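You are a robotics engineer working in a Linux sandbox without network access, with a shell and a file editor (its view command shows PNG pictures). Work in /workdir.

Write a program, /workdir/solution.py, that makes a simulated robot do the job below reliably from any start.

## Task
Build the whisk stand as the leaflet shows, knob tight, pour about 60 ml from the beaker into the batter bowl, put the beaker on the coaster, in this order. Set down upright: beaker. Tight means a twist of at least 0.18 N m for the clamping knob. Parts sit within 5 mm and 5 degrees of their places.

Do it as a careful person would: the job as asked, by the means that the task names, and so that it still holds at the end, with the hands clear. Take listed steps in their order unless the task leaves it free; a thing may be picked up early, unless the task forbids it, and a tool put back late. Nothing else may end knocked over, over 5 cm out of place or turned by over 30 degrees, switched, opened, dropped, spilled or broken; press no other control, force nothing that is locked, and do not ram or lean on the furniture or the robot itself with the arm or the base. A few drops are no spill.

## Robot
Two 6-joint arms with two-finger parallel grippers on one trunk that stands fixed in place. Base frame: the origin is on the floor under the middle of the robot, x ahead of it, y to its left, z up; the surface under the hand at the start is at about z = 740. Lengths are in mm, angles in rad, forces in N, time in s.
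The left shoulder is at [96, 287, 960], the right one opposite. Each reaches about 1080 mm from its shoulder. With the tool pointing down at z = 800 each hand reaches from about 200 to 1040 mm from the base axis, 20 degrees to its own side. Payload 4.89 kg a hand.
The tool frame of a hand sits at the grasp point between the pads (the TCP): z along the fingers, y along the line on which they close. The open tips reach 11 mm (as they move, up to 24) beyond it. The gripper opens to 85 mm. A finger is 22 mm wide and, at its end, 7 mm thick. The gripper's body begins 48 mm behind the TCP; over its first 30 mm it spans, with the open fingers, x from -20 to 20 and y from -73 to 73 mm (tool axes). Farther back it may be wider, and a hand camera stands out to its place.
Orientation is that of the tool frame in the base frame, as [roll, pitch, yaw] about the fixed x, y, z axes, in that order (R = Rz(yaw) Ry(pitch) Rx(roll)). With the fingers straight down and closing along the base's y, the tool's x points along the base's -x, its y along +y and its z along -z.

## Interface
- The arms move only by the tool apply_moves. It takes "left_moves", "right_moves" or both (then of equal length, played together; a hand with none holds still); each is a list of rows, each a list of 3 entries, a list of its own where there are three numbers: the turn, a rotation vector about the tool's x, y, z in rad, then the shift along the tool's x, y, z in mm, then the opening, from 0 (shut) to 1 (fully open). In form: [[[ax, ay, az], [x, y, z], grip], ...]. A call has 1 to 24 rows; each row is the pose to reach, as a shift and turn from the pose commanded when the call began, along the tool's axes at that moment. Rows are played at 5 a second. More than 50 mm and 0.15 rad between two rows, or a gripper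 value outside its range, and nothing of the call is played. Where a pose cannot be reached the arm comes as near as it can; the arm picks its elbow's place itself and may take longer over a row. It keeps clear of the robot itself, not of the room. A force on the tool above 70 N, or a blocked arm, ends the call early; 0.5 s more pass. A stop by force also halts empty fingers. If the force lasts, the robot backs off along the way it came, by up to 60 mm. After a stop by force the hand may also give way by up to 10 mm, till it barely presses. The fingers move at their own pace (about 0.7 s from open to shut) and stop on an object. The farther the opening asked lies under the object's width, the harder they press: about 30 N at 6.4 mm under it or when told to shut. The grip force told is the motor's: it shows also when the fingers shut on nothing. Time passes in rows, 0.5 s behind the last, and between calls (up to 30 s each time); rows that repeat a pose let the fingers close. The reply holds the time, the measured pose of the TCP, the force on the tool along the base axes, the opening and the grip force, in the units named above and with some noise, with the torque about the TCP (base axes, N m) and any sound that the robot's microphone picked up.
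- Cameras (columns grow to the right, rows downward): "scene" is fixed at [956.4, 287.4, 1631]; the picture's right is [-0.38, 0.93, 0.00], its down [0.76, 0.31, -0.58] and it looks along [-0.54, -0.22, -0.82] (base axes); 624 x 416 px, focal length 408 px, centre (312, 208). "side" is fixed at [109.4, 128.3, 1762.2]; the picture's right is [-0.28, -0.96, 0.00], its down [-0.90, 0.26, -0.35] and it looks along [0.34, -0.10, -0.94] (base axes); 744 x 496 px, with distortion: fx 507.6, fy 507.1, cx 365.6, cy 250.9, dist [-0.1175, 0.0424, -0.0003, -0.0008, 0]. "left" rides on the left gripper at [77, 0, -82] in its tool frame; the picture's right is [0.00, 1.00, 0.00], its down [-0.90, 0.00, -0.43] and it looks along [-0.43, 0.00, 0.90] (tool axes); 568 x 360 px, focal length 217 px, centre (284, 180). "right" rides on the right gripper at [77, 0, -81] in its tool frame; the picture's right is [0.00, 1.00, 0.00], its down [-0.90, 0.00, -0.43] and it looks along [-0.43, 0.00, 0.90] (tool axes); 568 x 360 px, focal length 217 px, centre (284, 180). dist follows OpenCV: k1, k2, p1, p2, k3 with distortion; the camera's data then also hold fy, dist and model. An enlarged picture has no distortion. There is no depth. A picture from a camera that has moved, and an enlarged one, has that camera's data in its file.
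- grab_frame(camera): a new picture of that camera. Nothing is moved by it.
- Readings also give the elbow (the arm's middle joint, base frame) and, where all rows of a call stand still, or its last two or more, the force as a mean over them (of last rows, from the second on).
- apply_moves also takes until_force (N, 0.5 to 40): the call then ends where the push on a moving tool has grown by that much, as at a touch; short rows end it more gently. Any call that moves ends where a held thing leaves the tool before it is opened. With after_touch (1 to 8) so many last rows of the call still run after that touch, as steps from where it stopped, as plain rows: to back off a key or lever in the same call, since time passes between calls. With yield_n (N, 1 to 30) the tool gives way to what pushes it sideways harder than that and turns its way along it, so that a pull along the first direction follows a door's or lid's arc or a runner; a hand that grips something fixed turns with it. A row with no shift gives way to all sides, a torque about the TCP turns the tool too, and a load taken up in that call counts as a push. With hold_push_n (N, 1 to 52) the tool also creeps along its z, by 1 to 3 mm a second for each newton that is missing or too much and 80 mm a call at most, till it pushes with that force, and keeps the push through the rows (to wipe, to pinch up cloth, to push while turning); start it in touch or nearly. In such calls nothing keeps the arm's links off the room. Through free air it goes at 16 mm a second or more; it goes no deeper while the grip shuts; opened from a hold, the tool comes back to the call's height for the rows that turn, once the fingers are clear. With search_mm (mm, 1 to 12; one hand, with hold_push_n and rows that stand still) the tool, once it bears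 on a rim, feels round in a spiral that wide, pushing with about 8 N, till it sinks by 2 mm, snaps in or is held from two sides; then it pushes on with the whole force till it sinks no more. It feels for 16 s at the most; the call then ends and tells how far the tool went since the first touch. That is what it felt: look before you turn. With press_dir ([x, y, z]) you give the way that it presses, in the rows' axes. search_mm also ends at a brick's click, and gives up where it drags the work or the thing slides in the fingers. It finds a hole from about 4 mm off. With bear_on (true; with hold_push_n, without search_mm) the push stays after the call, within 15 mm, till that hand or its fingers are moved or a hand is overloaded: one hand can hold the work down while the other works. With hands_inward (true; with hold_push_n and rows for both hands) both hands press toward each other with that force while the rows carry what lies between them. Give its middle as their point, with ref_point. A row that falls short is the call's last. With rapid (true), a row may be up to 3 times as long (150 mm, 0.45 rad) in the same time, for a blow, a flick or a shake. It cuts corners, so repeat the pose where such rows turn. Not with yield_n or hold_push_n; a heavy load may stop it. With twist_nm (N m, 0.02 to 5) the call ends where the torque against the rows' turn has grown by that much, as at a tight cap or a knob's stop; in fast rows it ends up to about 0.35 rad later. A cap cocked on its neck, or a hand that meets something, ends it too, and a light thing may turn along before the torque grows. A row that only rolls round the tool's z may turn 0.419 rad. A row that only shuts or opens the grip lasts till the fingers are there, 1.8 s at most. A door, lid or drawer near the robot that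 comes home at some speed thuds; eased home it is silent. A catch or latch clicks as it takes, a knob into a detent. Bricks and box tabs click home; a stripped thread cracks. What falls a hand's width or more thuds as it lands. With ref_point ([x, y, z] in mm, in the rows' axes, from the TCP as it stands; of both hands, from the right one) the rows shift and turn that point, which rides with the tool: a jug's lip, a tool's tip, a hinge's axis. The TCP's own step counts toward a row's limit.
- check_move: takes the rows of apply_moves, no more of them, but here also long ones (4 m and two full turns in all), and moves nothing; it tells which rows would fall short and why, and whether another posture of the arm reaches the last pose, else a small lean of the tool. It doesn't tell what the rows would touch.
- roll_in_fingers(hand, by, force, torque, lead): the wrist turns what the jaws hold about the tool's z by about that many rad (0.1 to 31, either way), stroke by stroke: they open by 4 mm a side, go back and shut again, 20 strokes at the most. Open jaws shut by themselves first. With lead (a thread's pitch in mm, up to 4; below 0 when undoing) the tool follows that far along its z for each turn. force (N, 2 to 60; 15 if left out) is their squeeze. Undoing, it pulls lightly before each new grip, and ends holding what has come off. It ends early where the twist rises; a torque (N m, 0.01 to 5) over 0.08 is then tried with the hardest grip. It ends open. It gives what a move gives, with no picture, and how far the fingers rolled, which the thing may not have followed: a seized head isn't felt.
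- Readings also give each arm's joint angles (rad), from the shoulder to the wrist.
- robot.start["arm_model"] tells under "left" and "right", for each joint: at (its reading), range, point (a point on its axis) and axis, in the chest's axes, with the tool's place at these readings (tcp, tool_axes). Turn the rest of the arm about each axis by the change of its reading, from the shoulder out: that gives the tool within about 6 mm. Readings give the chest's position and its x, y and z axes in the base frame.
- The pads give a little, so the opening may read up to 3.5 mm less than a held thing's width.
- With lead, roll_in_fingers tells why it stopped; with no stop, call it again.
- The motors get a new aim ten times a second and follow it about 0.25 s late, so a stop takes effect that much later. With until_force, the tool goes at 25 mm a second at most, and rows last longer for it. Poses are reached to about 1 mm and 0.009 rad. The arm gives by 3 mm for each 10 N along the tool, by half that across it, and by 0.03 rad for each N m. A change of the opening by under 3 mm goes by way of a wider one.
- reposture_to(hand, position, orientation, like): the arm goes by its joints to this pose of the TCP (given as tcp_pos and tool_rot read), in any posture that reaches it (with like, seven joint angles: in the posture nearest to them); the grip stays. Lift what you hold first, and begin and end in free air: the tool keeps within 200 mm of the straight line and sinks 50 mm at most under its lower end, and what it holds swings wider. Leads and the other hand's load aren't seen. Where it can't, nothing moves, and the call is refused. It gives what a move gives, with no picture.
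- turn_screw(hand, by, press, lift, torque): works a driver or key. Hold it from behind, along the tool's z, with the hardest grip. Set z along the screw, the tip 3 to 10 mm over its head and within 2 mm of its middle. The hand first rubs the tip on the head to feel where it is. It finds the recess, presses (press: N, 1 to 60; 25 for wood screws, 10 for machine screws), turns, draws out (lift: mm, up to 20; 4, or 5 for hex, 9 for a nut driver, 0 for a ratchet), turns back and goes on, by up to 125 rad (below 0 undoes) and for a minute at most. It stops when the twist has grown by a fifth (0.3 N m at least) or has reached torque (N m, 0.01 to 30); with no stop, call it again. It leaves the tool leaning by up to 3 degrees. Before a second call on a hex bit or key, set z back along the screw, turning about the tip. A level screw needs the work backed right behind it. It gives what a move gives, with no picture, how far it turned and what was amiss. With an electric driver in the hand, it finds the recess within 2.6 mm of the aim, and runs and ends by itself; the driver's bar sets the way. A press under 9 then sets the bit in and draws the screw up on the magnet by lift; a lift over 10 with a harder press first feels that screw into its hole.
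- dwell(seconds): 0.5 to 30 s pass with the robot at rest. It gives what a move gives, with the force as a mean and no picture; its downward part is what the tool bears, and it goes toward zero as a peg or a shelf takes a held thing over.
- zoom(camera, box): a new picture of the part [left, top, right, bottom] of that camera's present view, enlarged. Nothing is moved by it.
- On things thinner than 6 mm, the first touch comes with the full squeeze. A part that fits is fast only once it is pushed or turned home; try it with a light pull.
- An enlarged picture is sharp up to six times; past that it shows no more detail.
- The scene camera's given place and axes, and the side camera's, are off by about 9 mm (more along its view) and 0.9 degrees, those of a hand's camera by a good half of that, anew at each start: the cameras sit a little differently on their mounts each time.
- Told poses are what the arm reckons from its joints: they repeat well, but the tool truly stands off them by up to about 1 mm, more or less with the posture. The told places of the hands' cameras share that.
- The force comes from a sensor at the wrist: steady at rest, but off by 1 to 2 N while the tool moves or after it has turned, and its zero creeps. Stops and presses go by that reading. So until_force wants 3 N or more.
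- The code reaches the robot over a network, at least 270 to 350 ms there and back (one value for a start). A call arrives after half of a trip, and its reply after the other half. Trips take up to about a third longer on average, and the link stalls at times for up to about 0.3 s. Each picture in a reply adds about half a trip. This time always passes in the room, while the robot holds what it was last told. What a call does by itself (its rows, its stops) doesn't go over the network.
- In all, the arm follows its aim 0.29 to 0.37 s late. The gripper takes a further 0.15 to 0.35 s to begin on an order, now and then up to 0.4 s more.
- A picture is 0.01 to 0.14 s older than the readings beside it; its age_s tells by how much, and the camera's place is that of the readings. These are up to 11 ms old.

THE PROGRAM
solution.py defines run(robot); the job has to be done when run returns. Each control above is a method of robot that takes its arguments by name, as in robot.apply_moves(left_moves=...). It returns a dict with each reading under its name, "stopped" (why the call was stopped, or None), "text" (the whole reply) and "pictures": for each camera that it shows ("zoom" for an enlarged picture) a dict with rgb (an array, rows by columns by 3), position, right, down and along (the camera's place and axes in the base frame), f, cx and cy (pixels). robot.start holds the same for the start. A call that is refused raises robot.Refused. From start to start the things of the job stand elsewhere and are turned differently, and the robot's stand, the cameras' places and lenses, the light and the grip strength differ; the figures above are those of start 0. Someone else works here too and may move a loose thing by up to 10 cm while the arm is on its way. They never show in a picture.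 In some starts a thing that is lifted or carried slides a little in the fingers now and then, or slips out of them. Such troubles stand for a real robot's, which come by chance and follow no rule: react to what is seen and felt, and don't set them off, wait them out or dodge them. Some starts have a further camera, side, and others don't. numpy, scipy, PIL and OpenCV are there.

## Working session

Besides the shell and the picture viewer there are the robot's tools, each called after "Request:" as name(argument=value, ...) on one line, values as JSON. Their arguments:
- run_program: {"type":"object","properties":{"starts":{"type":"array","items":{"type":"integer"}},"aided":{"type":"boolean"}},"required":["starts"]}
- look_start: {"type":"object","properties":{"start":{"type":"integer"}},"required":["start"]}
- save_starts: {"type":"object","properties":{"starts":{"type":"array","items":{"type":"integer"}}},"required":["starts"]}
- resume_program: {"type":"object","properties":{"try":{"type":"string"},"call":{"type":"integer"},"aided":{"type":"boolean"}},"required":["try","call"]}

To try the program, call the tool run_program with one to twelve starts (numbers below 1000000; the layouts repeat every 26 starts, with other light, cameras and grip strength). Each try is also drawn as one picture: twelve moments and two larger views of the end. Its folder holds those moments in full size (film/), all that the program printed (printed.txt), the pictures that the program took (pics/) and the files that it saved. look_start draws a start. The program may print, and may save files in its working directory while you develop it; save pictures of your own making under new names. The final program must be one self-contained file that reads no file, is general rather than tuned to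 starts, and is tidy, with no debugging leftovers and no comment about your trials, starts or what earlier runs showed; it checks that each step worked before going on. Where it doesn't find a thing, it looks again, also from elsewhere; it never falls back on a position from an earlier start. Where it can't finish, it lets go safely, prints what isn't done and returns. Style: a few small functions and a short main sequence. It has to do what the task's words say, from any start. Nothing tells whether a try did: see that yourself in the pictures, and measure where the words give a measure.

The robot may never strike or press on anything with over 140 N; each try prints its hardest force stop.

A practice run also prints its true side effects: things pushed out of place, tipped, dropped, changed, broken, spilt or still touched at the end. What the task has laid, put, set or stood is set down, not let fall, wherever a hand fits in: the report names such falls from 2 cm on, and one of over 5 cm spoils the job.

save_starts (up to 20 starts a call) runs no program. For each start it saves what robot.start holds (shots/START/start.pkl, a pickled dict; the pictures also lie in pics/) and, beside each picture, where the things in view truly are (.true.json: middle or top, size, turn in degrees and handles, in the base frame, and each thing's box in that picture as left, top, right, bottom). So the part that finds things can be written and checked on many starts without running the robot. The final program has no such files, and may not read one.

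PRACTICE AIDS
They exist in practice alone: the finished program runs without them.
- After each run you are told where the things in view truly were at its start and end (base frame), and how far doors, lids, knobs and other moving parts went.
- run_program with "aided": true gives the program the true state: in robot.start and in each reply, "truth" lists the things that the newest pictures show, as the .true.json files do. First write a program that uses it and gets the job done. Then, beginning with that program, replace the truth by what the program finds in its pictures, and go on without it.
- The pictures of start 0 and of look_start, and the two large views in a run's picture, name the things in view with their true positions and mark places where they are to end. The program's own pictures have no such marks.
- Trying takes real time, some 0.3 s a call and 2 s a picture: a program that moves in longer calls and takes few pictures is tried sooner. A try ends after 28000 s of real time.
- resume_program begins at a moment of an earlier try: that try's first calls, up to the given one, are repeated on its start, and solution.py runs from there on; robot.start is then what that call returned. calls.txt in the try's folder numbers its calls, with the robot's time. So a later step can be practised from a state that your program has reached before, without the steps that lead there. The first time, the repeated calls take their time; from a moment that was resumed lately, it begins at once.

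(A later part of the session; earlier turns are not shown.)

```bash
cd /workdir && cat src/h_grip.py && cat src/i_build.py
```

```text
# ---------------------------------------------------------------- gripping

Grip = collections.namedtuple("Grip", "pose width depth cost")

# Where the pads meet a thing, its width there, how far the tips reach past that point, and in degrees the
# fingers' tilts off its axis and their twists; the costly ones serve to free a thing or to turn it over.
Pinch = collections.namedtuple("Pinch", "point width depth tilts cost twists", defaults=[(0, 180)])
PINCHES = {
    COLUMN: [Pinch((0, 0, 129), 14, 7, [0], 0, [0]), Pinch((0, 0, 78), 20, 2.5, [45, 60], 0.3),
             Pinch((0, 0, 55), 20, 4, [60, 75], 1), Pinch((0, 0, 90), 20, 6, [90], 1)],
    BOWL: [Pinch((0, 70.5, 64), 4.4, 11, [0], 0)],
    ARM: [Pinch((-3, 0, 11), 34, 7, [0], 0, [0]), Pinch((-45, 0, 11), 24, 7, [0], 0.7, [0]),
          Pinch((0, 0, 13), 34, 4, [20, 40], 1), Pinch((-55, 0, 13), 24, 4, [20, 40], 1.5)],
    KNOB: [Pinch((0, 0, 18), 31, 8, [0], 0, [0]), Pinch((0, 0, 18), 31, 6, [25, 40, 55], 0.3),
           Pinch((0, 0, 18), 31, 6, [80], 3), Pinch((0, 0, 11), 31, 5, [125, 140], 3),
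           Pinch((0, 0, 12.5), 25, 5, [90], 4, [-90, 90]), Pinch((0, 0, 16), 31, 4, [180], 6, [0])],
    WHISK: [Pinch((0, 0, 135), 51.8, 9, [0], 0, [0]), Pinch((0, 0, 136), 51.8, 6, [30, 45, 60, 75], 0.3),
            Pinch((0, 0, 136), 51.8, 15, [90], 0.3), Pinch((0, 0, 79), 12.6, 8, [90], 3)],
    MOTOR: [Pinch((0, 0, 56), 48, 15, [45, 60, 75, 90], 0), Pinch((0, 0, 105), 22, 4, [0], 3, [0]),
            Pinch((0, 0, 85), 46, 10, [45, 90], 3), Pinch((0, 0, 28), 48, 10, [90, 125], 4)],
    BATTERY: [Pinch((0, 0, 26), 46.6, 12, [0, 25, 45], 0), Pinch((0, 0, 22), 46.6, 14, [65, 90], 0.3),
              Pinch((0, 0, 20), 46.6, 12, [125, 140], 3), Pinch((0, 0, 20), 46.6, 12, [180], 6, [0]),
              Pinch((0, 0, 21.5), 43, 10, [90], 6, [-90, 90])],
    BEAKER: [Pinch((0, 0, 62), 53, 20, [52, 60], 0, [0])]}


def grips(thing):
    """The ways to hold a thing, as poses of the tool in its frame."""
    sky = np.arctan2(thing.pose[2, 1], thing.pose[2, 0])
    headings = around(max(thing.fold, 2)) if thing in (COLUMN, ARM) else sky + around(24)
    for point, width, depth, tilts, cost, twists in PINCHES[thing]:
        for heading, tilt, twist in itertools.product(headings, rad(tilts), rad(twists)):
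            lean = turn(x=-0.18) if thing is BOWL else turn(y=-tilt)
            spot = shift(*point) @ turn(z=heading) if thing is ARM else turn(z=heading) @ shift(*point)
            seen_end_on = twist > 0 and thing in (COLUMN, MOTOR)
            tool = spot @ lean @ turn(z=twist) @ DOWN @ shift(z=depth - tip_z(width))
            yield Grip(tool, width, depth, cost + seen_end_on)


def pick_cost(hand, thing, grip):
    """The cost of taking the thing so, and the opening to come with."""
    pose = thing.pose @ grip.pose
    if pose[2, 2] > -0.3:
        return np.inf, 0
    shut = strain(hand, pose, grip.width, [thing])
    best, failures = (np.inf, 0), sum(norm((pose - failed)[:3, :3]) < 0.45 for failed in thing.failed)
    for spare in (26, 16, 9) if shut < np.inf else ():
        opening = grip.width + spare
        way = max(strain(hand, shift(z=z) @ pose, opening, [] if z else [thing]) for z in (0, 18, 50))
        best = min(best, (grip.cost + 2 * failures + max(shut, way) + 10 / spare, opening))
    return best


def choose(hands, thing, plan, limit=np.inf):
    """The best hand, grip and opening, counting the cost of what plan(hand, grip) does after the pick."""
    picks = [(*pick_cost(hand, thing, grip), hand, grip) for hand in hands for grip in grips(thing)]
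    least, best = limit, None
    for cost, opening, hand, grip in sorted(picks, key=lambda pick: pick[0]):
        total = cost + plan(hand, grip)[0] if cost + 0.5 < least else np.inf
        if total < least:
            least, best = total, (hand, grip, opening)
    return best


def facing(grip):
    """The heading of the fingers round the thing's axis."""
    return np.arctan2(grip.pose[1, 2], grip.pose[0, 2])


def pads(grip):
    """Where the pads meet the thing, in the tool's frame."""
    return shift(z=tip_z(grip.width) - grip.depth)


def holder(hands, thing):
    return next((hand for hand in hands if hand.held is thing), None)


def present_grip(hand):
    return hand.pinch._replace(pose=inv(hand.hold))


def grasp(hand, thing, grip, opening, views):
    hand.grip = min(opening / 85, 1.0)
    travel(hand, shift(z=45) @ thing.pose @ grip.pose)
    refit(thing, views + [close_view(hand, thing)])
    if hand.go(thing.pose @ grip.pose, until_force=8)["stopped"]:
        raise lost(thing, "is blocked by something")
    hand.open_to(0)
    if not max(grip.width - 5, 1.1) < hand.opening < grip.width + 4:
        hand.open_to(opening)
        raise lost(thing, "was missed")
    hold = inv(hand.pose) @ thing.pose
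    hand.held, hand.hold = thing, shift(y=(inv(grip.pose) - hold)[1, 3]) @ hold
    hand.pinch, hand.heard = grip, ""


def fetch(hands, thing, plan):
    """Picks the thing up, unless it is held already; gives the hand and what is planned for it."""
    hand = holder(hands, thing)
    if not hand:
        choice = choose(hands, thing, plan)
        if not choice:
            raise lost(thing, "cannot be taken")
        hand, grip, opening = choice
        thing.failed.append(thing.pose @ grip.pose)
        views = examine(hand, thing, thing.pose @ grip.pose)
        refit(thing, views)
        grasp(hand, thing, grip, opening, views)
        taken_from, thing.failed = thing.pose, []
        hand.go(shift(z=30) @ hand.pose, 6)
        check_hold(hand)
        if shaky(hand):
            set_down(hand, taken_from)
            raise Trouble(f"the {thing.name} slid in the fingers")
    cost, way = plan(hand, present_grip(hand))
    if cost == np.inf:
        raise Trouble(f"there is no room for the {thing.name} as it is held")
    return hand, way


def check_hold(hand):
    """Sees how the thing sits in the fingers now, and gives the view of it."""
    thing, frame = hand.held, hand.pose @ pads(hand.pinch)
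    thing.pose = hand.pose @ hand.hold
    slack, sunk = RIM_HELD if thing is BOWL else PINCHED, [shift(z=-drop) @ thing.pose for drop in range(0, 45, 5)]
    views = [hand.look(np.vstack([place(pose, thing.skin) for pose in sunk[:5]]))]
    firm = best_fit(thing, views, FIRM, frame)
    slid = best_fit(thing, views, slack, frame, 50, sunk)
    thing.pose = slid if likeness(thing, slid, views) > 1.25 * likeness(thing, firm, views) else firm
    hand.hold = inv(hand.pose) @ thing.pose
    return views[0]


def shaky(hand):
    """Whether the held thing has slid too far to work with."""
    slide, core = hand.pinch.pose @ hand.hold, (hand.pinch.pose @ pads(hand.pinch))[2, 3] * UP
    farthest, steepest = (3, 0.08) if hand.held is KNOB else (10, 0.25)
    return norm(place(slide, core) - core) > farthest or angle(slide[:3, 2], UP) > steepest


def carry(hand, goal):
    """Takes the held thing to the goal and gives a view of it there."""
    park(hand.other)
    travel(hand, goal)
    view = check_hold(hand)
    if shaky(hand):
        raise Trouble(f"the {hand.held.name} slid in the fingers")
    return view


def set_down(hand, pose):
    """Lowers the held thing until it rests at about that pose, and lets go."""
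    thing = hand.held
    x, y, z = place(pose - hand.pose @ hand.hold, thing.middle)
    hand.go(shift(x, y) @ hand.pose, until_force=8)
    hand.go(shift(z=z - 25) @ hand.pose, 3, until_force=4)
    release(hand)
    thing.pose = pose


def release(hand):
    """Opens the fingers and draws them off upward."""
    hand.held.pose, hand.held, hand.pinch = hand.pose @ hand.hold, None, present_grip(hand)
    hand.open_to(hand.pinch.width + 20)
    hand.go(shift(z=55) @ hand.pose)


# ---------------------------------------------------------------- building the stand

# What each part rests on and where, how high up on the part that is, how deep it goes in,
# and how far short of that a light push may leave it.
Seat = collections.namedtuple("Seat", "base point height depth proud")
SEATS = {
    COLUMN: Seat(FOOT, (SOCKET_X, 0, 16), 0, 36, 5), BOWL: Seat(FOOT, (SEAT_X, 0, 16), 0, 8, 8),
    ARM: Seat(COLUMN, (0, 0, 120), 0, 30, 5), KNOB: Seat(ARM, (0, 0, 10), -10, 10, 9),
    WHISK: Seat(ARM, (RING_X, 0, 20), 122, 122, 5), MOTOR: Seat(WHISK, (0, 0, 144), 0, 12, 7),
    BATTERY: Seat(MOTOR, (0, 0, 100), 0, 12, 7), BEAKER: Seat(COASTER, (0, 0, 8), 0, 10, 8)}
KNOB_PITCH, KNOB_TORQUE, PAD_GIVE = 1.25, 0.3, 2


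def seat(thing, above=0):
    base, point, height, *_ = SEATS[thing]
    return upright(base.pose @ shift(*point)) @ shift(z=above - height)


def plan_seat(thing, hand, grip):
    """The cost and the best heading of the thing at its seat."""
    too_low = grip.pose[2, 3] < SEATS[thing].height or abs(grip.pose[2, 1]) > 0.7
    if too_low or angle(grip.pose[:3, 2], -UP) > (0.15 if thing is KNOB else 1.9):
        return np.inf, 0
    return min((strain(hand, seat(thing) @ turn(z=heading) @ grip.pose, grip.width + 20, [thing]), heading)
               for heading in around(thing.fold or 12))


def plan_aside(thing, hand, grip):
    """The cost of putting the thing on the bare table, as near upright as the grip allows, and its pose there."""
    def cost(frame):
        from_behind = [turn(z=np.pi)] if thing is KNOB and lean else []
        return max(strain(hand, frame @ way @ resting @ grip.pose, grip.width + 20, [thing])
                   for way in [shift(), shift(z=100), *from_behind])

    tilt = angle(grip.pose[:3, 2], -UP) * (thing in PARTS)
    lean = 180 if tilt > 2.7 else 87 if tilt > 1.2 or thing is WHISK else 0
    attitude = turn(y=rad(lean)) @ turn(z=-facing(grip)) @ shift(*-thing.middle)
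    resting = shift(z=-place(attitude, thing.skin)[:, 2].min()) @ attitude
    spots = sorted(BARE_SPOTS, key=lambda spot: norm(spot - hand.base))
    spots = itertools.islice((spot for spot in spots if gaps(np.array([[*spot, 90]]), [thing])[1:].min() > 0), 0, 18, 3)
    frames = [shift(*spot) @ turn(z=heading) for spot in spots for heading in around(12)]
    return min([(cost(frame), frame @ resting) for frame in frames], key=lambda way: way[0], default=(np.inf, None))


def put_aside(hands, thing):
    hand, goal = fetch(hands, thing, functools.partial(plan_aside, thing))
    park(hand.other)
    travel(hand, shift(z=40) @ goal @ inv(hand.hold))
    set_down(hand, goal)


def apart(a, b):
    return a.distance(a.pose, place(b.pose, b.skin)).min()


def make_room(hands, thing, plan):
    """Puts aside what is held in vain, a whisk that rests on the work, and the thing or its neighbours until it can be taken."""
    for hand in hands:
        if hand.held and (hand.held is not thing or shaky(hand) or plan(hand, present_grip(hand))[0] == np.inf):
            put_aside(hands, hand.held)
    loose = [part for part in PARTS if part.pose is not None and not part.seated]
    if WHISK in loose and thing is not WHISK and min(apart(thing, WHISK), apart(FOOT, WHISK)) < 4:
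        put_aside(hands, WHISK)
    for limit in (7, 10, 14, 20):
        if holder(hands, thing) or choose(hands, thing, plan, limit):
            return
        for part in sorted(loose, key=functools.partial(apart, thing)):
            if apart(thing, part) < 80 and choose(hands, part, functools.partial(plan_aside, part)):
                put_aside(hands, part)
                break


def vantage(hand):
    """A pose near the held thing's seat from which the camera sees that seat past the thing."""
    thing = hand.held
    base, depth = SEATS[thing].base, SEATS[thing].depth
    mouth = place(seat(thing, depth + 2), [(20 * np.cos(a), 20 * np.sin(a), 0) for a in around(12)])
    over = seat(thing, depth + 32) @ inv(hand.hold)

    def cost(pose):
        thing.pose, hand.wide.told = pose @ hand.hold, pose @ hand.bracket
        u, v = (hand.wide.project(mouth)[0] / hand.wide.centre).T
        seen = (abs(u - 1) < 0.9) & (abs(v - 0.6) < 0.55) & base.shows(base.pose, mouth, hand.wide.pose[:3, 3])
        return norm(pose - over) / 100 - 5 * seen.mean() + strain(hand, pose, hand.opening, [thing])

    offsets = [(r * np.cos(a), r * np.sin(a)) for r in (40, 70, 120) for a in around(8)]
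    poses = sorted((shift(*offset) @ over for offset in offsets), key=cost)
    return next((pose for pose in poses if room_at(hand, pose) > 15), over)


def align(hand):
    """Brings the held thing just over its seat, looking at both on the way."""
    thing = hand.held
    base, depth = SEATS[thing].base, SEATS[thing].depth
    carry(hand, vantage(hand))
    refit(base, [close_view(hand, base)], SETTLED)
    hand.go(seat(thing, depth + 25) @ inv(hand.hold))
    check_hold(hand)
    hand.go(seat(thing, depth + 4) @ inv(hand.hold), 10, until_force=8)


def lower(hand, force):
    """Lowers the held thing until it bears with that force; gives its height over its seat."""
    def height():
        return (hand.pose @ hand.hold - seat(hand.held))[2, 3]

    hand.go(shift(z=-height() - 6 - force / 3) @ hand.pose, 3, until_force=force)
    return 0 if "snap" in hand.heard else height()


def insert(hand):
    proud = SEATS[hand.held].proud
    if lower(hand, 8) > proud:
        hand.play([hand.pose], hold_push_n=10, search_mm=5, press_dir=(-hand.pose[2, :3]).tolist())
        if lower(hand, 5) > proud + 1:
            raise Trouble(f"the {hand.held.name} does not go in")


def tighten(hand):
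    """Screws the held knob down; one that jams early is undone again."""
    rolled = 0
    for _ in range(5):
        reply = hand.read(hand.robot.roll_in_fingers(hand=hand.name, by=25, lead=KNOB_PITCH, torque=KNOB_TORQUE))
        rolled += reply["fingers rolled"]
        if reply["stopped"]:
            break
    if rolled < 15 or "torque" not in str(reply["stopped"]):
        hand.read(hand.robot.roll_in_fingers(hand=hand.name, by=-min(rolled + 3, 31), lead=-KNOB_PITCH))
        raise Trouble("the knob does not screw down")
    ARM.pose = seat(ARM)


def press_home(hand, thing):
    """Presses on the thing's top with shut fingers."""
    pose = overhead([hand], thing, thing.middle[2] + tip_z(0))[1]
    travel(hand, shift(z=40) @ pose)
    hand.open_to(0)
    hand.go(shift(z=-25) @ pose, 3, until_force=42)
    hand.go(shift(z=55) @ hand.pose)


def check_seat(hand, thing):
    """Looks whether the thing sits in its place; the bowl is slid to the middle of its ring."""
    thing.pose = seat(thing)
    for _ in range(4):
        views = examine(hand, thing, thing.pose @ hand.pinch.pose)
        refit(thing, views, FREE if thing is ARM else FLAT)
        miss = (seat(thing) - thing.pose)[:3, 3]
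        if thing is not BOWL or norm(miss[:2]) < 2:
            break
        grasp(hand, thing, hand.pinch, hand.pinch.width + 20, views)
        hand.go(shift(*miss[:2] + PAD_GIVE * unit(miss[:2])) @ hand.pose, 2)
        release(hand)
        thing.pose = upright(thing.pose)
    if abs(miss[2]) > 5 or norm(miss[:2]) > {BOWL: 4.5, BEAKER: 15}.get(thing, 8):
        raise Trouble(f"the {thing.name} sits {norm(miss):.0f} mm off")
    thing.seated = True


def mount(thing, hands):
    plan = functools.partial(plan_seat, thing)
    make_room(hands, thing, plan)
    hand, heading = fetch(hands, thing, plan)
    hand.hold = hand.hold @ turn(z=-heading)
    align(hand)
    insert(hand)
    if thing is KNOB:
        tighten(hand)
    if thing in (MOTOR, BATTERY):
        lower(hand, 28)
    release(hand)
    if thing in (MOTOR, BATTERY) and "snap" not in hand.heard:
        press_home(hand, thing)
    check_seat(hand, thing)
```

```bash
cd /workdir && cat src/a_geometry.py src/b_shapes.py src/c_body.py src/d_vision.py
```

```text
"""Builds the whisk stand, pours from the beaker into the bowl and sets the beaker on the coaster.

Things are found by fitting their shapes to the pictures of the hand cameras. Lengths are in mm,
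angles in rad, and a pose is a 4 x 4 matrix in the base frame.
"""
import collections
import contextlib
import functools
import itertools

import cv2
import numpy as np
from scipy.spatial.transform import Rotation

UP = np.array([0.0, 0.0, 1.0])
DOWN = np.diag([-1.0, 1.0, -1.0, 1.0])
inv, norm, rad = np.linalg.inv, np.linalg.norm, np.radians


class Trouble(Exception):
    """A step did not work."""


# ---------------------------------------------------------------- poses

def shift(x=0.0, y=0.0, z=0.0):
    pose = np.eye(4)
    pose[:3, 3] = x, y, z
    return pose


def turn(x=0.0, y=0.0, z=0.0):
    pose = np.eye(4)
    pose[:3, :3] = cv2.Rodrigues(np.array([x, y, z], float))[0]
    return pose


def step(six):
    return shift(*six[:3]) @ turn(*six[3:])


def rotvec(pose):
    return Rotation.from_matrix(pose[:3, :3]).as_rotvec()


def place(pose, points):
    return np.asarray(points) @ pose[:3, :3].T + pose[:3, 3]


def unit(vectors):
    return vectors / (norm(vectors, axis=-1, keepdims=True) + 1e-9)


def angle(a, b):
    return np.arccos(np.clip(unit(a) @ unit(b), -1, 1))


def upright(pose):
    """The same place and heading, without the lean."""
    axis = unit(np.cross(pose[:3, 2], UP)) * angle(pose[:3, 2], UP)
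    return shift(*pose[:3, 3]) @ turn(*axis) @ turn(*rotvec(pose))


def around(count):
    return np.arange(count) * 2 * np.pi / count


def between(a, b, mm, radians):
    """Poses on the straight way from a to b, at most so far apart, without a."""
    way = inv(a) @ b
    six = np.r_[way[:3, 3], rotvec(way)]
    count = int(max(norm(six[:3]) / mm, norm(six[3:]) / radians)) + 1
    return [a @ step(six * (k + 1) / count) for k in range(count)]


# ---------------------------------------------------------------- shapes

PLAIN, YELLOW, WOOD, ORANGE, BROWN, PURPLE, PINK, GREY, DARK = range(-1, 8)

# How far a fit may shift and turn a pose.
SLIDE = (30, 30, 1e-4, 1e-6, 1e-6, 0.3)
FLAT = (30, 30, 5, 1e-6, 1e-6, 0.3)
FREE = (30, 30, 30, 0.2, 0.2, 0.3)
SETTLED = (5, 5, 0.2, 0.002, 0.002, 0.05)
FIRM = (0.4, 0.3, 0.4, 0.003, 0.005, 0.003)
PINCHED = (5, 0.7, 5, 0.01, 0.1, 0.01)
RIM_HELD = (1, 1, 5, 0.05, 0.1, 0.03)


class Solid:
    """An outline of (radius, height) pairs swept round an upright axis at x.

    The sweep follows a circle, which ripple gives six lobes, or a square, which stretch lengthens along x.
    """
    CELL, BORDER = 0.25, 12

    def __init__(self, outline, colour=PLAIN, square=False, x=0.0, stretch=0.0, ripple=0.0, clear=False, drawn=True):
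        self.outline = np.array(outline, float)
        self.colour, self.square, self.x, self.stretch, self.ripple = colour, square, x, stretch, ripple
        self.clear, self.drawn = clear, drawn
        self.low = self.outline.min(0) - self.BORDER
        self.high = self.outline.max(0) + self.BORDER
        self.table = self.distance_table()
        self.wall, self.slope = self.wall_points()
        self.creases = self.crease_points()

    def distance_table(self):
        outline = np.where(self.outline * [1, np.nan] == 0, -2 * self.BORDER, self.outline)
        inside = np.zeros(((self.high - self.low) / self.CELL + 2).astype(int)[::-1], np.uint8)
        cv2.fillPoly(inside, [np.rint((outline - self.low) / self.CELL).astype(np.int32)], 1)
        outer, inner = (cv2.distanceTransform(part, cv2.DIST_L2, 5) for part in (1 - inside, inside))
        return (outer - np.maximum(inner - 1, 0)).T * self.CELL

    def wall_points(self):
        points, slopes = [], []
        for a, b in itertools.pairwise(self.outline):
            count = int(abs(b[1] - a[1]) / 2.1)
            points += [a + (b - a) * (k + 0.5) / count for k in range(count)]
            slopes += [unit(b - a)] * count
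        return np.reshape(points, (-1, 2)), np.reshape(slopes, (-1, 2))

    def corners(self, r, z):
        if self.square:
            return np.array([(self.x + i * (r + self.stretch), j * r, z) for i, j in ((1, 1), (-1, 1), (-1, -1), (1, -1))])
        bearings = around(int(9 * r ** 0.5 + 0.3))
        spokes = np.exp(1j * bearings) * (r - self.ripple * np.cos(6 * bearings))
        return np.c_[spokes.real + self.x, spokes.imag, np.full(len(spokes), z)]

    def crease_points(self):
        """Rows of point and direction along the solid's own edges."""
        rows = []
        for r, z in self.outline[self.outline[:, 0] > 0]:
            loop = self.corners(r, z)
            if not self.square:
                rows += list(np.c_[loop, unit(np.roll(loop, -1, 0) - np.roll(loop, 1, 0))])
            for a, b in zip(loop, np.roll(loop, -1, 0)) if self.square else ():
                count = int(2.1 * norm(b - a) ** 0.5)
                rows += [np.r_[a + (b - a) * t, unit(b - a)] for t in np.linspace(0.1, 0.9, count)]
        for point, slope in zip(self.wall, self.slope) if self.square else ():
            loop = self.corners(*point)
            rows += list(np.c_[loop, unit(self.corners(*point + slope) - loop)])
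        return np.array(rows)

    def skin(self, count=150):
        """Points spread over the surface."""
        a, b = self.outline[:-1], self.outline[1:]
        area = np.r_[0, np.cumsum(norm(b - a, axis=1) * (a + b)[:, 0])]
        r, z = (np.interp(np.linspace(0, area[-1], count), area, column) for column in self.outline.T)
        bearing = np.arange(count) * 2.4
        if self.square:
            r = r / np.maximum(abs(np.cos(bearing)), abs(np.sin(bearing)))
        x = r * np.cos(bearing) * (1 + self.stretch / self.outline[:, 0].max())
        return np.c_[x + self.x, r * np.sin(bearing), z]

    def edges(self, eye):
        """Creases and, where the solid is round, its limbs as seen from the eye."""
        if self.square:
            return self.creases
        (r, z), (dr, dz) = self.wall.T, self.slope.T
        towards = complex(eye[0] - self.x, eye[1])
        cosine = (r + dr / dz * (eye[2] - z)) / (abs(towards) + 1e-6)
        rows = [self.creases]
        for sign in (-1, 1):
            spoke = np.exp(1j * (np.angle(towards) + sign * np.arccos(np.clip(cosine, -1, 1))))
            limb = np.c_[r * spoke.real + self.x, r * spoke.imag, z, dr * spoke.real, dr * spoke.imag, dz]
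            rows.append(limb[abs(cosine) < 0.95])
        return np.vstack(rows)

    def distance(self, points):
        """Signed distance, a little short off the corners."""
        x, y = abs(points[..., 0] - self.x) - self.stretch, abs(points[..., 1])
        r = np.maximum(x, y) if self.square else np.sqrt(x * x + y * y)
        if self.ripple:
            r = r + self.ripple * np.cos(6 * np.arctan2(y, x))
        near_r = np.clip(r, self.low[0], self.high[0])
        near_z = np.clip(points[..., 2], self.low[1], self.high[1])
        beyond = np.sqrt((r - near_r) ** 2 + (points[..., 2] - near_z) ** 2)
        return beyond + self.table[((near_r - self.low[0]) / self.CELL + 0.5).astype(int),
                                   ((near_z - self.low[1]) / self.CELL + 0.5).astype(int)]


def rod(r, bottom, top, colour=PLAIN, **more):
    return Solid([(0, bottom), (r, bottom), (r, top), (0, top)], colour, **more)


def block(length, width, bottom, top, colour=PLAIN, **more):
    return rod(width / 2, bottom, top, colour, square=True, stretch=(length - width) / 2, **more)


class Thing:
    """A rigid thing; its origin is in its underside, and it looks the same after a turn by 1 / fold."""

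    def __init__(self, name, solids, fold=0, leans=(0,)):
        self.name, self.solids, self.fold, self.leans = name, solids, fold, leans
        self.pose, self.slack = None, FREE if any(leans) else FLAT
        self.seated, self.full, self.failed = False, None, []
        skins = [solid.skin() for solid in solids]
        self.skin = np.vstack(skins)
        self.colours = np.repeat([solid.colour for solid in solids], [len(skin) for skin in skins])
        self.middle = (self.skin.min(0) + self.skin.max(0)) / 2
        self.radius = norm(self.skin - self.middle, axis=1).max()

    @property
    def centre(self):
        return place(self.pose, self.middle)

    def distance(self, pose, points, opaque=False):
        local = place(inv(pose), points)
        result = np.full(local.shape[:-1], np.inf)
        for solid in self.solids:
            if not (opaque and solid.clear):
                result = np.minimum(result, solid.distance(local))
        return result

    def others(self):
        return [thing for thing in THINGS if thing is not self and thing.pose is not None]

    def shows(self, pose, points, eye):
        """Which of its points neither this thing nor another one hides from the eye."""
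        rays = points + unit(eye - points) * np.geomspace(1.5, 130, 18)[:, None, None]
        middle = place(pose, self.middle)
        shown = self.distance(pose, rays, opaque=True).min(0) > -0.3
        for other in self.others():
            sight = middle + unit(eye - middle) * np.arange(0, 160, 20)[:, None]
            if other is not BOARD and other.distance(other.pose, sight, opaque=True).min() < self.radius:
                shown[shown] = other.distance(other.pose, rays[:, shown], opaque=True).min(0) > -0.5
        return shown

    def edges(self, pose, eye):
        """Points and directions of the edges that the eye sees."""
        rows = np.vstack([solid.edges(place(inv(pose), eye)) for solid in self.solids if solid.drawn])
        points, directions = place(pose, rows[:, :3]), rows[:, 3:] @ pose[:3, :3].T
        shown = self.shows(pose, points, eye)
        return points[shown], directions[shown]


def spigot(z):
    return Solid([(0, z), (11, z), (11, z + 9.2), (9, z + 12), (0, z + 12)])


TABLE_Z = 740.0
SOCKET_X, SEAT_X, RING_X = 87.0, -38.4, -108.2

BOARD = Thing("board", [block(740, 320, 0, 8, YELLOW)], fold=2)
LEAFLET = Thing("leaflet", [block(420, 300, 0, 2, GREY)], fold=2, leans=(60,))
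REST = Thing("column rest", [block(120, 60, 0, 36, WOOD)], fold=2)
HOLDER = Thing("whisk holder", [
    Solid([(0, 0), (36, 3.6), (26.6, 3.6), (26.6, 130), (22.9, 130), (22.9, 3.6), (0, 3.6)], WOOD, clear=True)])
COASTER = Thing("coaster", [rod(45, 0, 8, BROWN)], leans=(0, 10))
FOOT = Thing("foot", [
    block(234.6, 149.7, 0, 16, GREY),
    Solid([(10.3, 16), (19, 16), (19, 52), (12.3, 52), (10.3, 50), (10.3, 16)], GREY, square=True, x=SOCKET_X),
    Solid([(48, 16), (56, 16), (56, 20), (48, 19)], DARK, x=SEAT_X)], fold=1)
COLUMN = Thing("column", [
    block(20, 20, 0, 115), block(30, 30, 115, 120, GREY),
    block(14, 14, 120, 138, GREY), rod(3.8, 138, 150)], fold=4, leans=(0, 87))
BOWL = Thing("bowl", [
    Solid([(74, 75.5), (70.8, 75.5)], clear=True),
    Solid([(0, 0), (28, 0), (45, 6), (58, 18), (66, 32), (71, 50), (74, 75), (70.8, 75), (68, 50), (63, 33),
           (55, 20), (43, 9), (27, 4), (0, 4)], drawn=False)], leans=(0, 5))
ARM = Thing("holder arm", [
    Solid([(7.3, 0), (17, 0), (17, 20), (8.8, 20), (7.3, 18.5), (7.3, 0)], ORANGE, square=True),
    Solid([(21.5, 0), (29, 0), (29, 20), (23, 20), (21.5, 18.5)], ORANGE, x=RING_X),
    block(66, 24, 2, 18, ORANGE, x=-49)], fold=1, leans=(0, 9))
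KNOB = Thing("knob", [
    Solid([(4.2, 0), (11, 0), (11, 11), (0, 11), (0, 9), (4.2, 9)], DARK),
    Solid([(0, 11), (16, 11), (16, 23), (14, 25), (0, 25)], DARK, ripple=0.8)], fold=6, leans=(0, 5))
WHISK = Thing("whisk", [
    Solid([(0, 0), (10, 3), (16, 10), (18, 18), (15.5, 32), (2.5, 69.5), (0, 69.5)], clear=True, drawn=False),
    rod(6.3, 69.7, 91.7),
    Solid([(0, 91.7), (8.7, 91.7), (20.6, 103.7), (20.6, 122), (25.9, 122), (25.9, 142), (23.9, 144), (0, 144)], DARK),
    spigot(144)], leans=range(0, 106, 12))
MOTOR = Thing("motor", [
    rod(24.2, 0, 35.4, DARK), Solid([(0, 35.4), (24.4, 35.4), (23.7, 66), (0, 66)]),
    Solid([(0, 66), (23.2, 66), (22.5, 100), (0, 100)], DARK), spigot(100)], leans=(0, 10, 90))
BATTERY = Thing("battery", [
    Solid([(0, 12), (11.3, 12), (11.3, 0), (23.1, 0), (23.3, 36), (21, 41.1), (0, 43)], PURPLE)], leans=(0, 14, 28, 90))
BEAKER = Thing("beaker", [
    Solid([(21.1, 0), (24.1, 4), (27.3, 85), (24.9, 85)], clear=True),
    Solid([(0, 0), (24.3, 0), (27.4, 85), (0, 85)], clear=True, drawn=False),
    rod(20, 5, 22, PINK, drawn=False)], leans=(0, 9))

PARTS = [COLUMN, ARM, KNOB, WHISK, MOTOR, BATTERY]
THINGS = [BOARD, FOOT, LEAFLET, COASTER, REST, BOWL, BEAKER, BATTERY, ARM, MOTOR, WHISK, KNOB, COLUMN, HOLDER]
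BARE_SPOTS = []


# ---------------------------------------------------------------- the robot's own shape

def tip_z(opening):
    """How far the finger tips reach beyond the TCP."""
    return np.sqrt(57.2 ** 2 - (opening / 2 - 4.9) ** 2) - 32.4


def gripper_blocks(opening):
    """Corners of the parts of the gripper that its own camera sees."""
    y, tip = opening / 2, tip_z(opening)
    pad = [(y - 1, tip + 1.5), (y + 9, tip + 1.5), (y + 15, tip - 8), (y + 15, tip - 40), (y - 1, tip - 40)]
    joint = [(y - 1, tip - 36), (y + 15, tip - 36), (y + 34, tip - 44), (74, -85), (y - 1, tip - 50)]
    knuckle = [(y - 2, tip - 48), (y + 12, tip - 50), (50, -85), (5, -77)]
    palm = [(0, -58), (17, -58), (45, -85), (0, -85)]
    return [[(x, side * y, z) for y, z in outline for x in (-half, half)]
            for outline, half in ((pad, 12.5), (joint, 16), (knuckle, 21), (palm, 18)) for side in (-1, 1)]


@functools.cache
def gripper_balls(opening):
    """Balls (x, y, z, radius) that fill the gripper."""
    y, tip = opening / 2, tip_z(opening)
    balls = [(x, y + 3.5, tip - back, 3.5) for x in (-7.5, 0, 7.5) for back in (3.5, 11, 18.5, 26, 34)]
    balls += [(x, y + 8, tip - back, 5.5) for x in (-3, 3) for back in (11, 21, 31)]
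    balls += [(x, y + out, tip - back, 6.5) for x in (-8, 8) for out, back in ((7, 44), (16, 49), (25, 51))]
    balls += [(x, 13 + t * (y - 6), -77 + t * (tip + 33), 6.5) for x in (-12, 0, 12) for t in (0.3, 0.6)]
    balls += [(0, 63 + t * (y - 38), -78 + t * (tip + 27), 13) for t in (0, 0.35, 0.7)]
    balls += [(0, 8, -62, 14), (0, 25, -84, 21)]
    balls = [(x, side * y, z, r) for x, y, z, r in balls for side in (-1, 1)]
    balls += [(0, 0, z, 42) for z in (-130, -165, -200, -240, -275)]
    return np.array(balls + [(-43, 0, -101, 27), (80, 0, -98, 30), (55, 0, -115, 16)])


# ---------------------------------------------------------------- pictures

# Least and most log(red / green), log(green / blue) and lightness, from YELLOW to DARK.
COLOUR_RANGES = np.float32([
    (0.00, 0.35, 0.55, 9.00, 0.45, 9.00), (0.06, 0.30, 0.12, 0.58, 0.50, 9.00),
    (0.31, 0.90, 0.26, 0.95, 0.30, 9.00), (0.16, 0.50, 0.00, 0.36, 0.20, 0.78),
    (0.15, 9.00, -9.0, -0.33, 0.10, 9.00), (0.20, 0.70, -0.35, 0.20, 0.55, 9.00),
    (-0.12, 0.13, -0.12, 0.15, 0.45, 9.00), (-0.20, 0.24, -0.33, 0.22, -9.0, 0.62)])


class View:
    """A picture of a hand's camera, whose told place is corrected by that hand's mount."""

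    def __init__(self, picture, hand):
        axes = np.column_stack([picture[key] for key in ("right", "down", "along")])
        self.told = shift(*picture["position"]) @ turn(*rotvec(axes))
        self.hand, self.f = hand, picture["f"]
        self.centre = np.array([picture["cx"], picture["cy"]]) - 0.5
        self.rgb = cv2.GaussianBlur(np.asarray(picture["rgb"], np.float32), (0, 0), 0.7)
        self.free = np.zeros(self.rgb.shape[:2], np.uint8)
        self.free[3:-3, 3:-3] = 1
        for corners in gripper_blocks(hand.opening):
            pixels = self.project(place(hand.pose, corners))[0]
            cv2.fillConvexPoly(self.free, cv2.convexHull(pixels.astype(np.int32)), 0)

    @property
    def pose(self):
        return self.told @ self.hand.mount

    def project(self, points):
        local = place(inv(self.pose), points)
        depth = np.maximum(local[..., 2], 5)
        return local[..., :2] * self.f / depth[..., None] + self.centre, depth

    def colours(self):
        """How well each pixel fits each colour, from 0 to 1."""
        r, g, b = np.moveaxis(np.log(self.rgb + 15), 2, 0)
        light = self.rgb.max(2) / np.percentile(self.rgb[..., 0], 88)
        shades = np.dstack([r - g, g - b, light])[:, :, None]
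        inside = np.minimum(shades - COLOUR_RANGES[:, ::2], COLOUR_RANGES[:, 1::2] - shades).min(3)
        return np.clip(0.5 + inside / 0.12, 0, 1)


def sample(image, pixels):
    shape = pixels.shape[:-1] + image.shape[2:]
    if not len(pixels):
        return np.zeros(shape)
    flat = np.asarray(pixels, np.float32).reshape(len(pixels), -1, 2)
    return cv2.remap(image, flat, None, cv2.INTER_LINEAR).reshape(shape)


def match_edges(view, points, directions, reach):
    """Seeks the picture's edge within reach of each edge point.

    Gives the points in view, the way across each edge, the gap along it, the mm per pixel there and
    how clear the edge is (0 to 1).
    """
    pixels, depth = view.project(points)
    seen = sample(view.free, pixels) > 0
    points, pixels, scale = points[seen], pixels[seen], depth[seen] / view.f
    across = unit(np.cross(directions[seen], points - view.pose[:3, 3]))
    normal = across @ view.pose[:3, :2]
    scale, normal = scale * norm(normal, axis=1), unit(normal)
    stride = np.maximum(reach / scale / 8, 0.6)
    ticks = np.arange(-10, 11)
    lines = pixels[:, None] + (normal * stride[:, None])[:, None] * ticks[:, None]
    aside = (normal[:, ::-1] * [1, -1] * np.maximum(0.7 / scale, 1)[:, None])[:, None]
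    a, b, c = (sample(view.rgb, lines + k * aside) for k in (-1, 0, 1))
    line = (a + b + c) / 3
    jump = norm(line[:, 2:] - line[:, :-2], axis=2) / np.minimum(stride, 1.5)[:, None]
    jump *= sample(view.free, lines[:, 1:-1]) > 0
    before, peak, after = jump[:, :-2], jump[:, 1:-1], jump[:, 2:]
    gap = ticks[2:-2] + np.clip(0.5 * (after - before) / np.maximum(2 * peak - before - after, 1e-3), -1, 1)
    gap *= (stride * scale)[:, None]
    strength = np.maximum(peak - norm(a - c, axis=2)[:, 2:-2], 0) / (line[:, 2:-2].mean(2) + 60)
    clear = (peak >= np.maximum(before, after)) * strength ** 2 / (strength ** 2 + 0.07 ** 2)
    spread = np.maximum(0.6 * reach, scale)[:, None]
    best = np.arange(len(points)), np.argmax(clear * np.exp(-0.5 * (gap / spread) ** 2), axis=1)
    return points, across, gap[best], scale, clear[best]


def edge_rows(thing, pose, view, reach):
    """Each edge point's line of action (6 numbers about the base origin), its gap and its weight."""
    points, across, gap, scale, clear = match_edges(view, *thing.edges(pose, view.pose[:3, 3]), reach)
    return np.c_[across, np.cross(points, across)], gap, np.hypot(0.5 * scale, 0.2 * reach), clear


def in_frame(lines, frame):
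    """How a small step in that frame moves each edge point across its edge."""
    across, moment = lines[:, :3], lines[:, 3:] - np.cross(frame[:3, 3], lines[:, :3])
    return np.c_[across @ frame[:3, :3], moment @ frame[:3, :3]]


def solve(rows, gap, noise, clear, slack, so_far):
    """The robust least squares step; slack tells how far each unknown is expected to go in all."""
    change = np.zeros(len(slack))
    for width in (4, 2.5, 1.5, 1.5):
        weight = 0.1 * clear / noise ** 2 / (1 + ((gap - rows @ change) / noise / width) ** 2) ** 2
        change = np.linalg.solve(rows.T * weight @ rows + np.diag(slack ** -2.0),
                                 rows.T @ (weight * gap) - so_far / slack ** 2)
    return change


def fit(thing, pose, views, slack, reaches, frame=None):
    """Moves the pose until the thing's edges lie on those of the pictures."""
    frame = shift(*place(pose, thing.middle)) if frame is None else frame
    local, so_far = inv(frame) @ pose, np.zeros(6)
    for reach in reaches:
        lines, *rest = map(np.concatenate, zip(*(edge_rows(thing, frame @ local, view, reach) for view in views)))
        change = solve(in_frame(lines, frame), *rest, np.array(slack), so_far)
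        frame, so_far = frame @ step(change), so_far + change
    return frame @ local


def calibrate(hands, things, views, reaches):
    """Fits the cameras' mounts together with the poses of things that lie flat."""
    unknowns = [*hands, *things]
    slack = np.ravel([(6, 6, 6, 0.01, 0.01, 0.01)] * len(hands) + [SLIDE if t is BOARD else FLAT for t in things])
    for reach in reaches:
        found = []
        for thing, view in itertools.product(things, views):
            lines, *rest = edge_rows(thing, thing.pose, view, reach)
            rows = np.zeros((len(lines), len(unknowns), 6))
            rows[:, unknowns.index(thing)] = in_frame(lines, thing.pose)
            rows[:, unknowns.index(view.hand)] = -in_frame(lines, view.pose)
            found.append((rows.reshape(len(lines), len(slack)), *rest))
        change = solve(*map(np.concatenate, zip(*found)), slack, 0 * slack).reshape(-1, 6)
        for hand, six in zip(hands, change):
            hand.mount = hand.mount @ step(six)
        for thing, six in zip(things, change[len(hands):]):
            thing.pose = thing.pose @ step(six)
```

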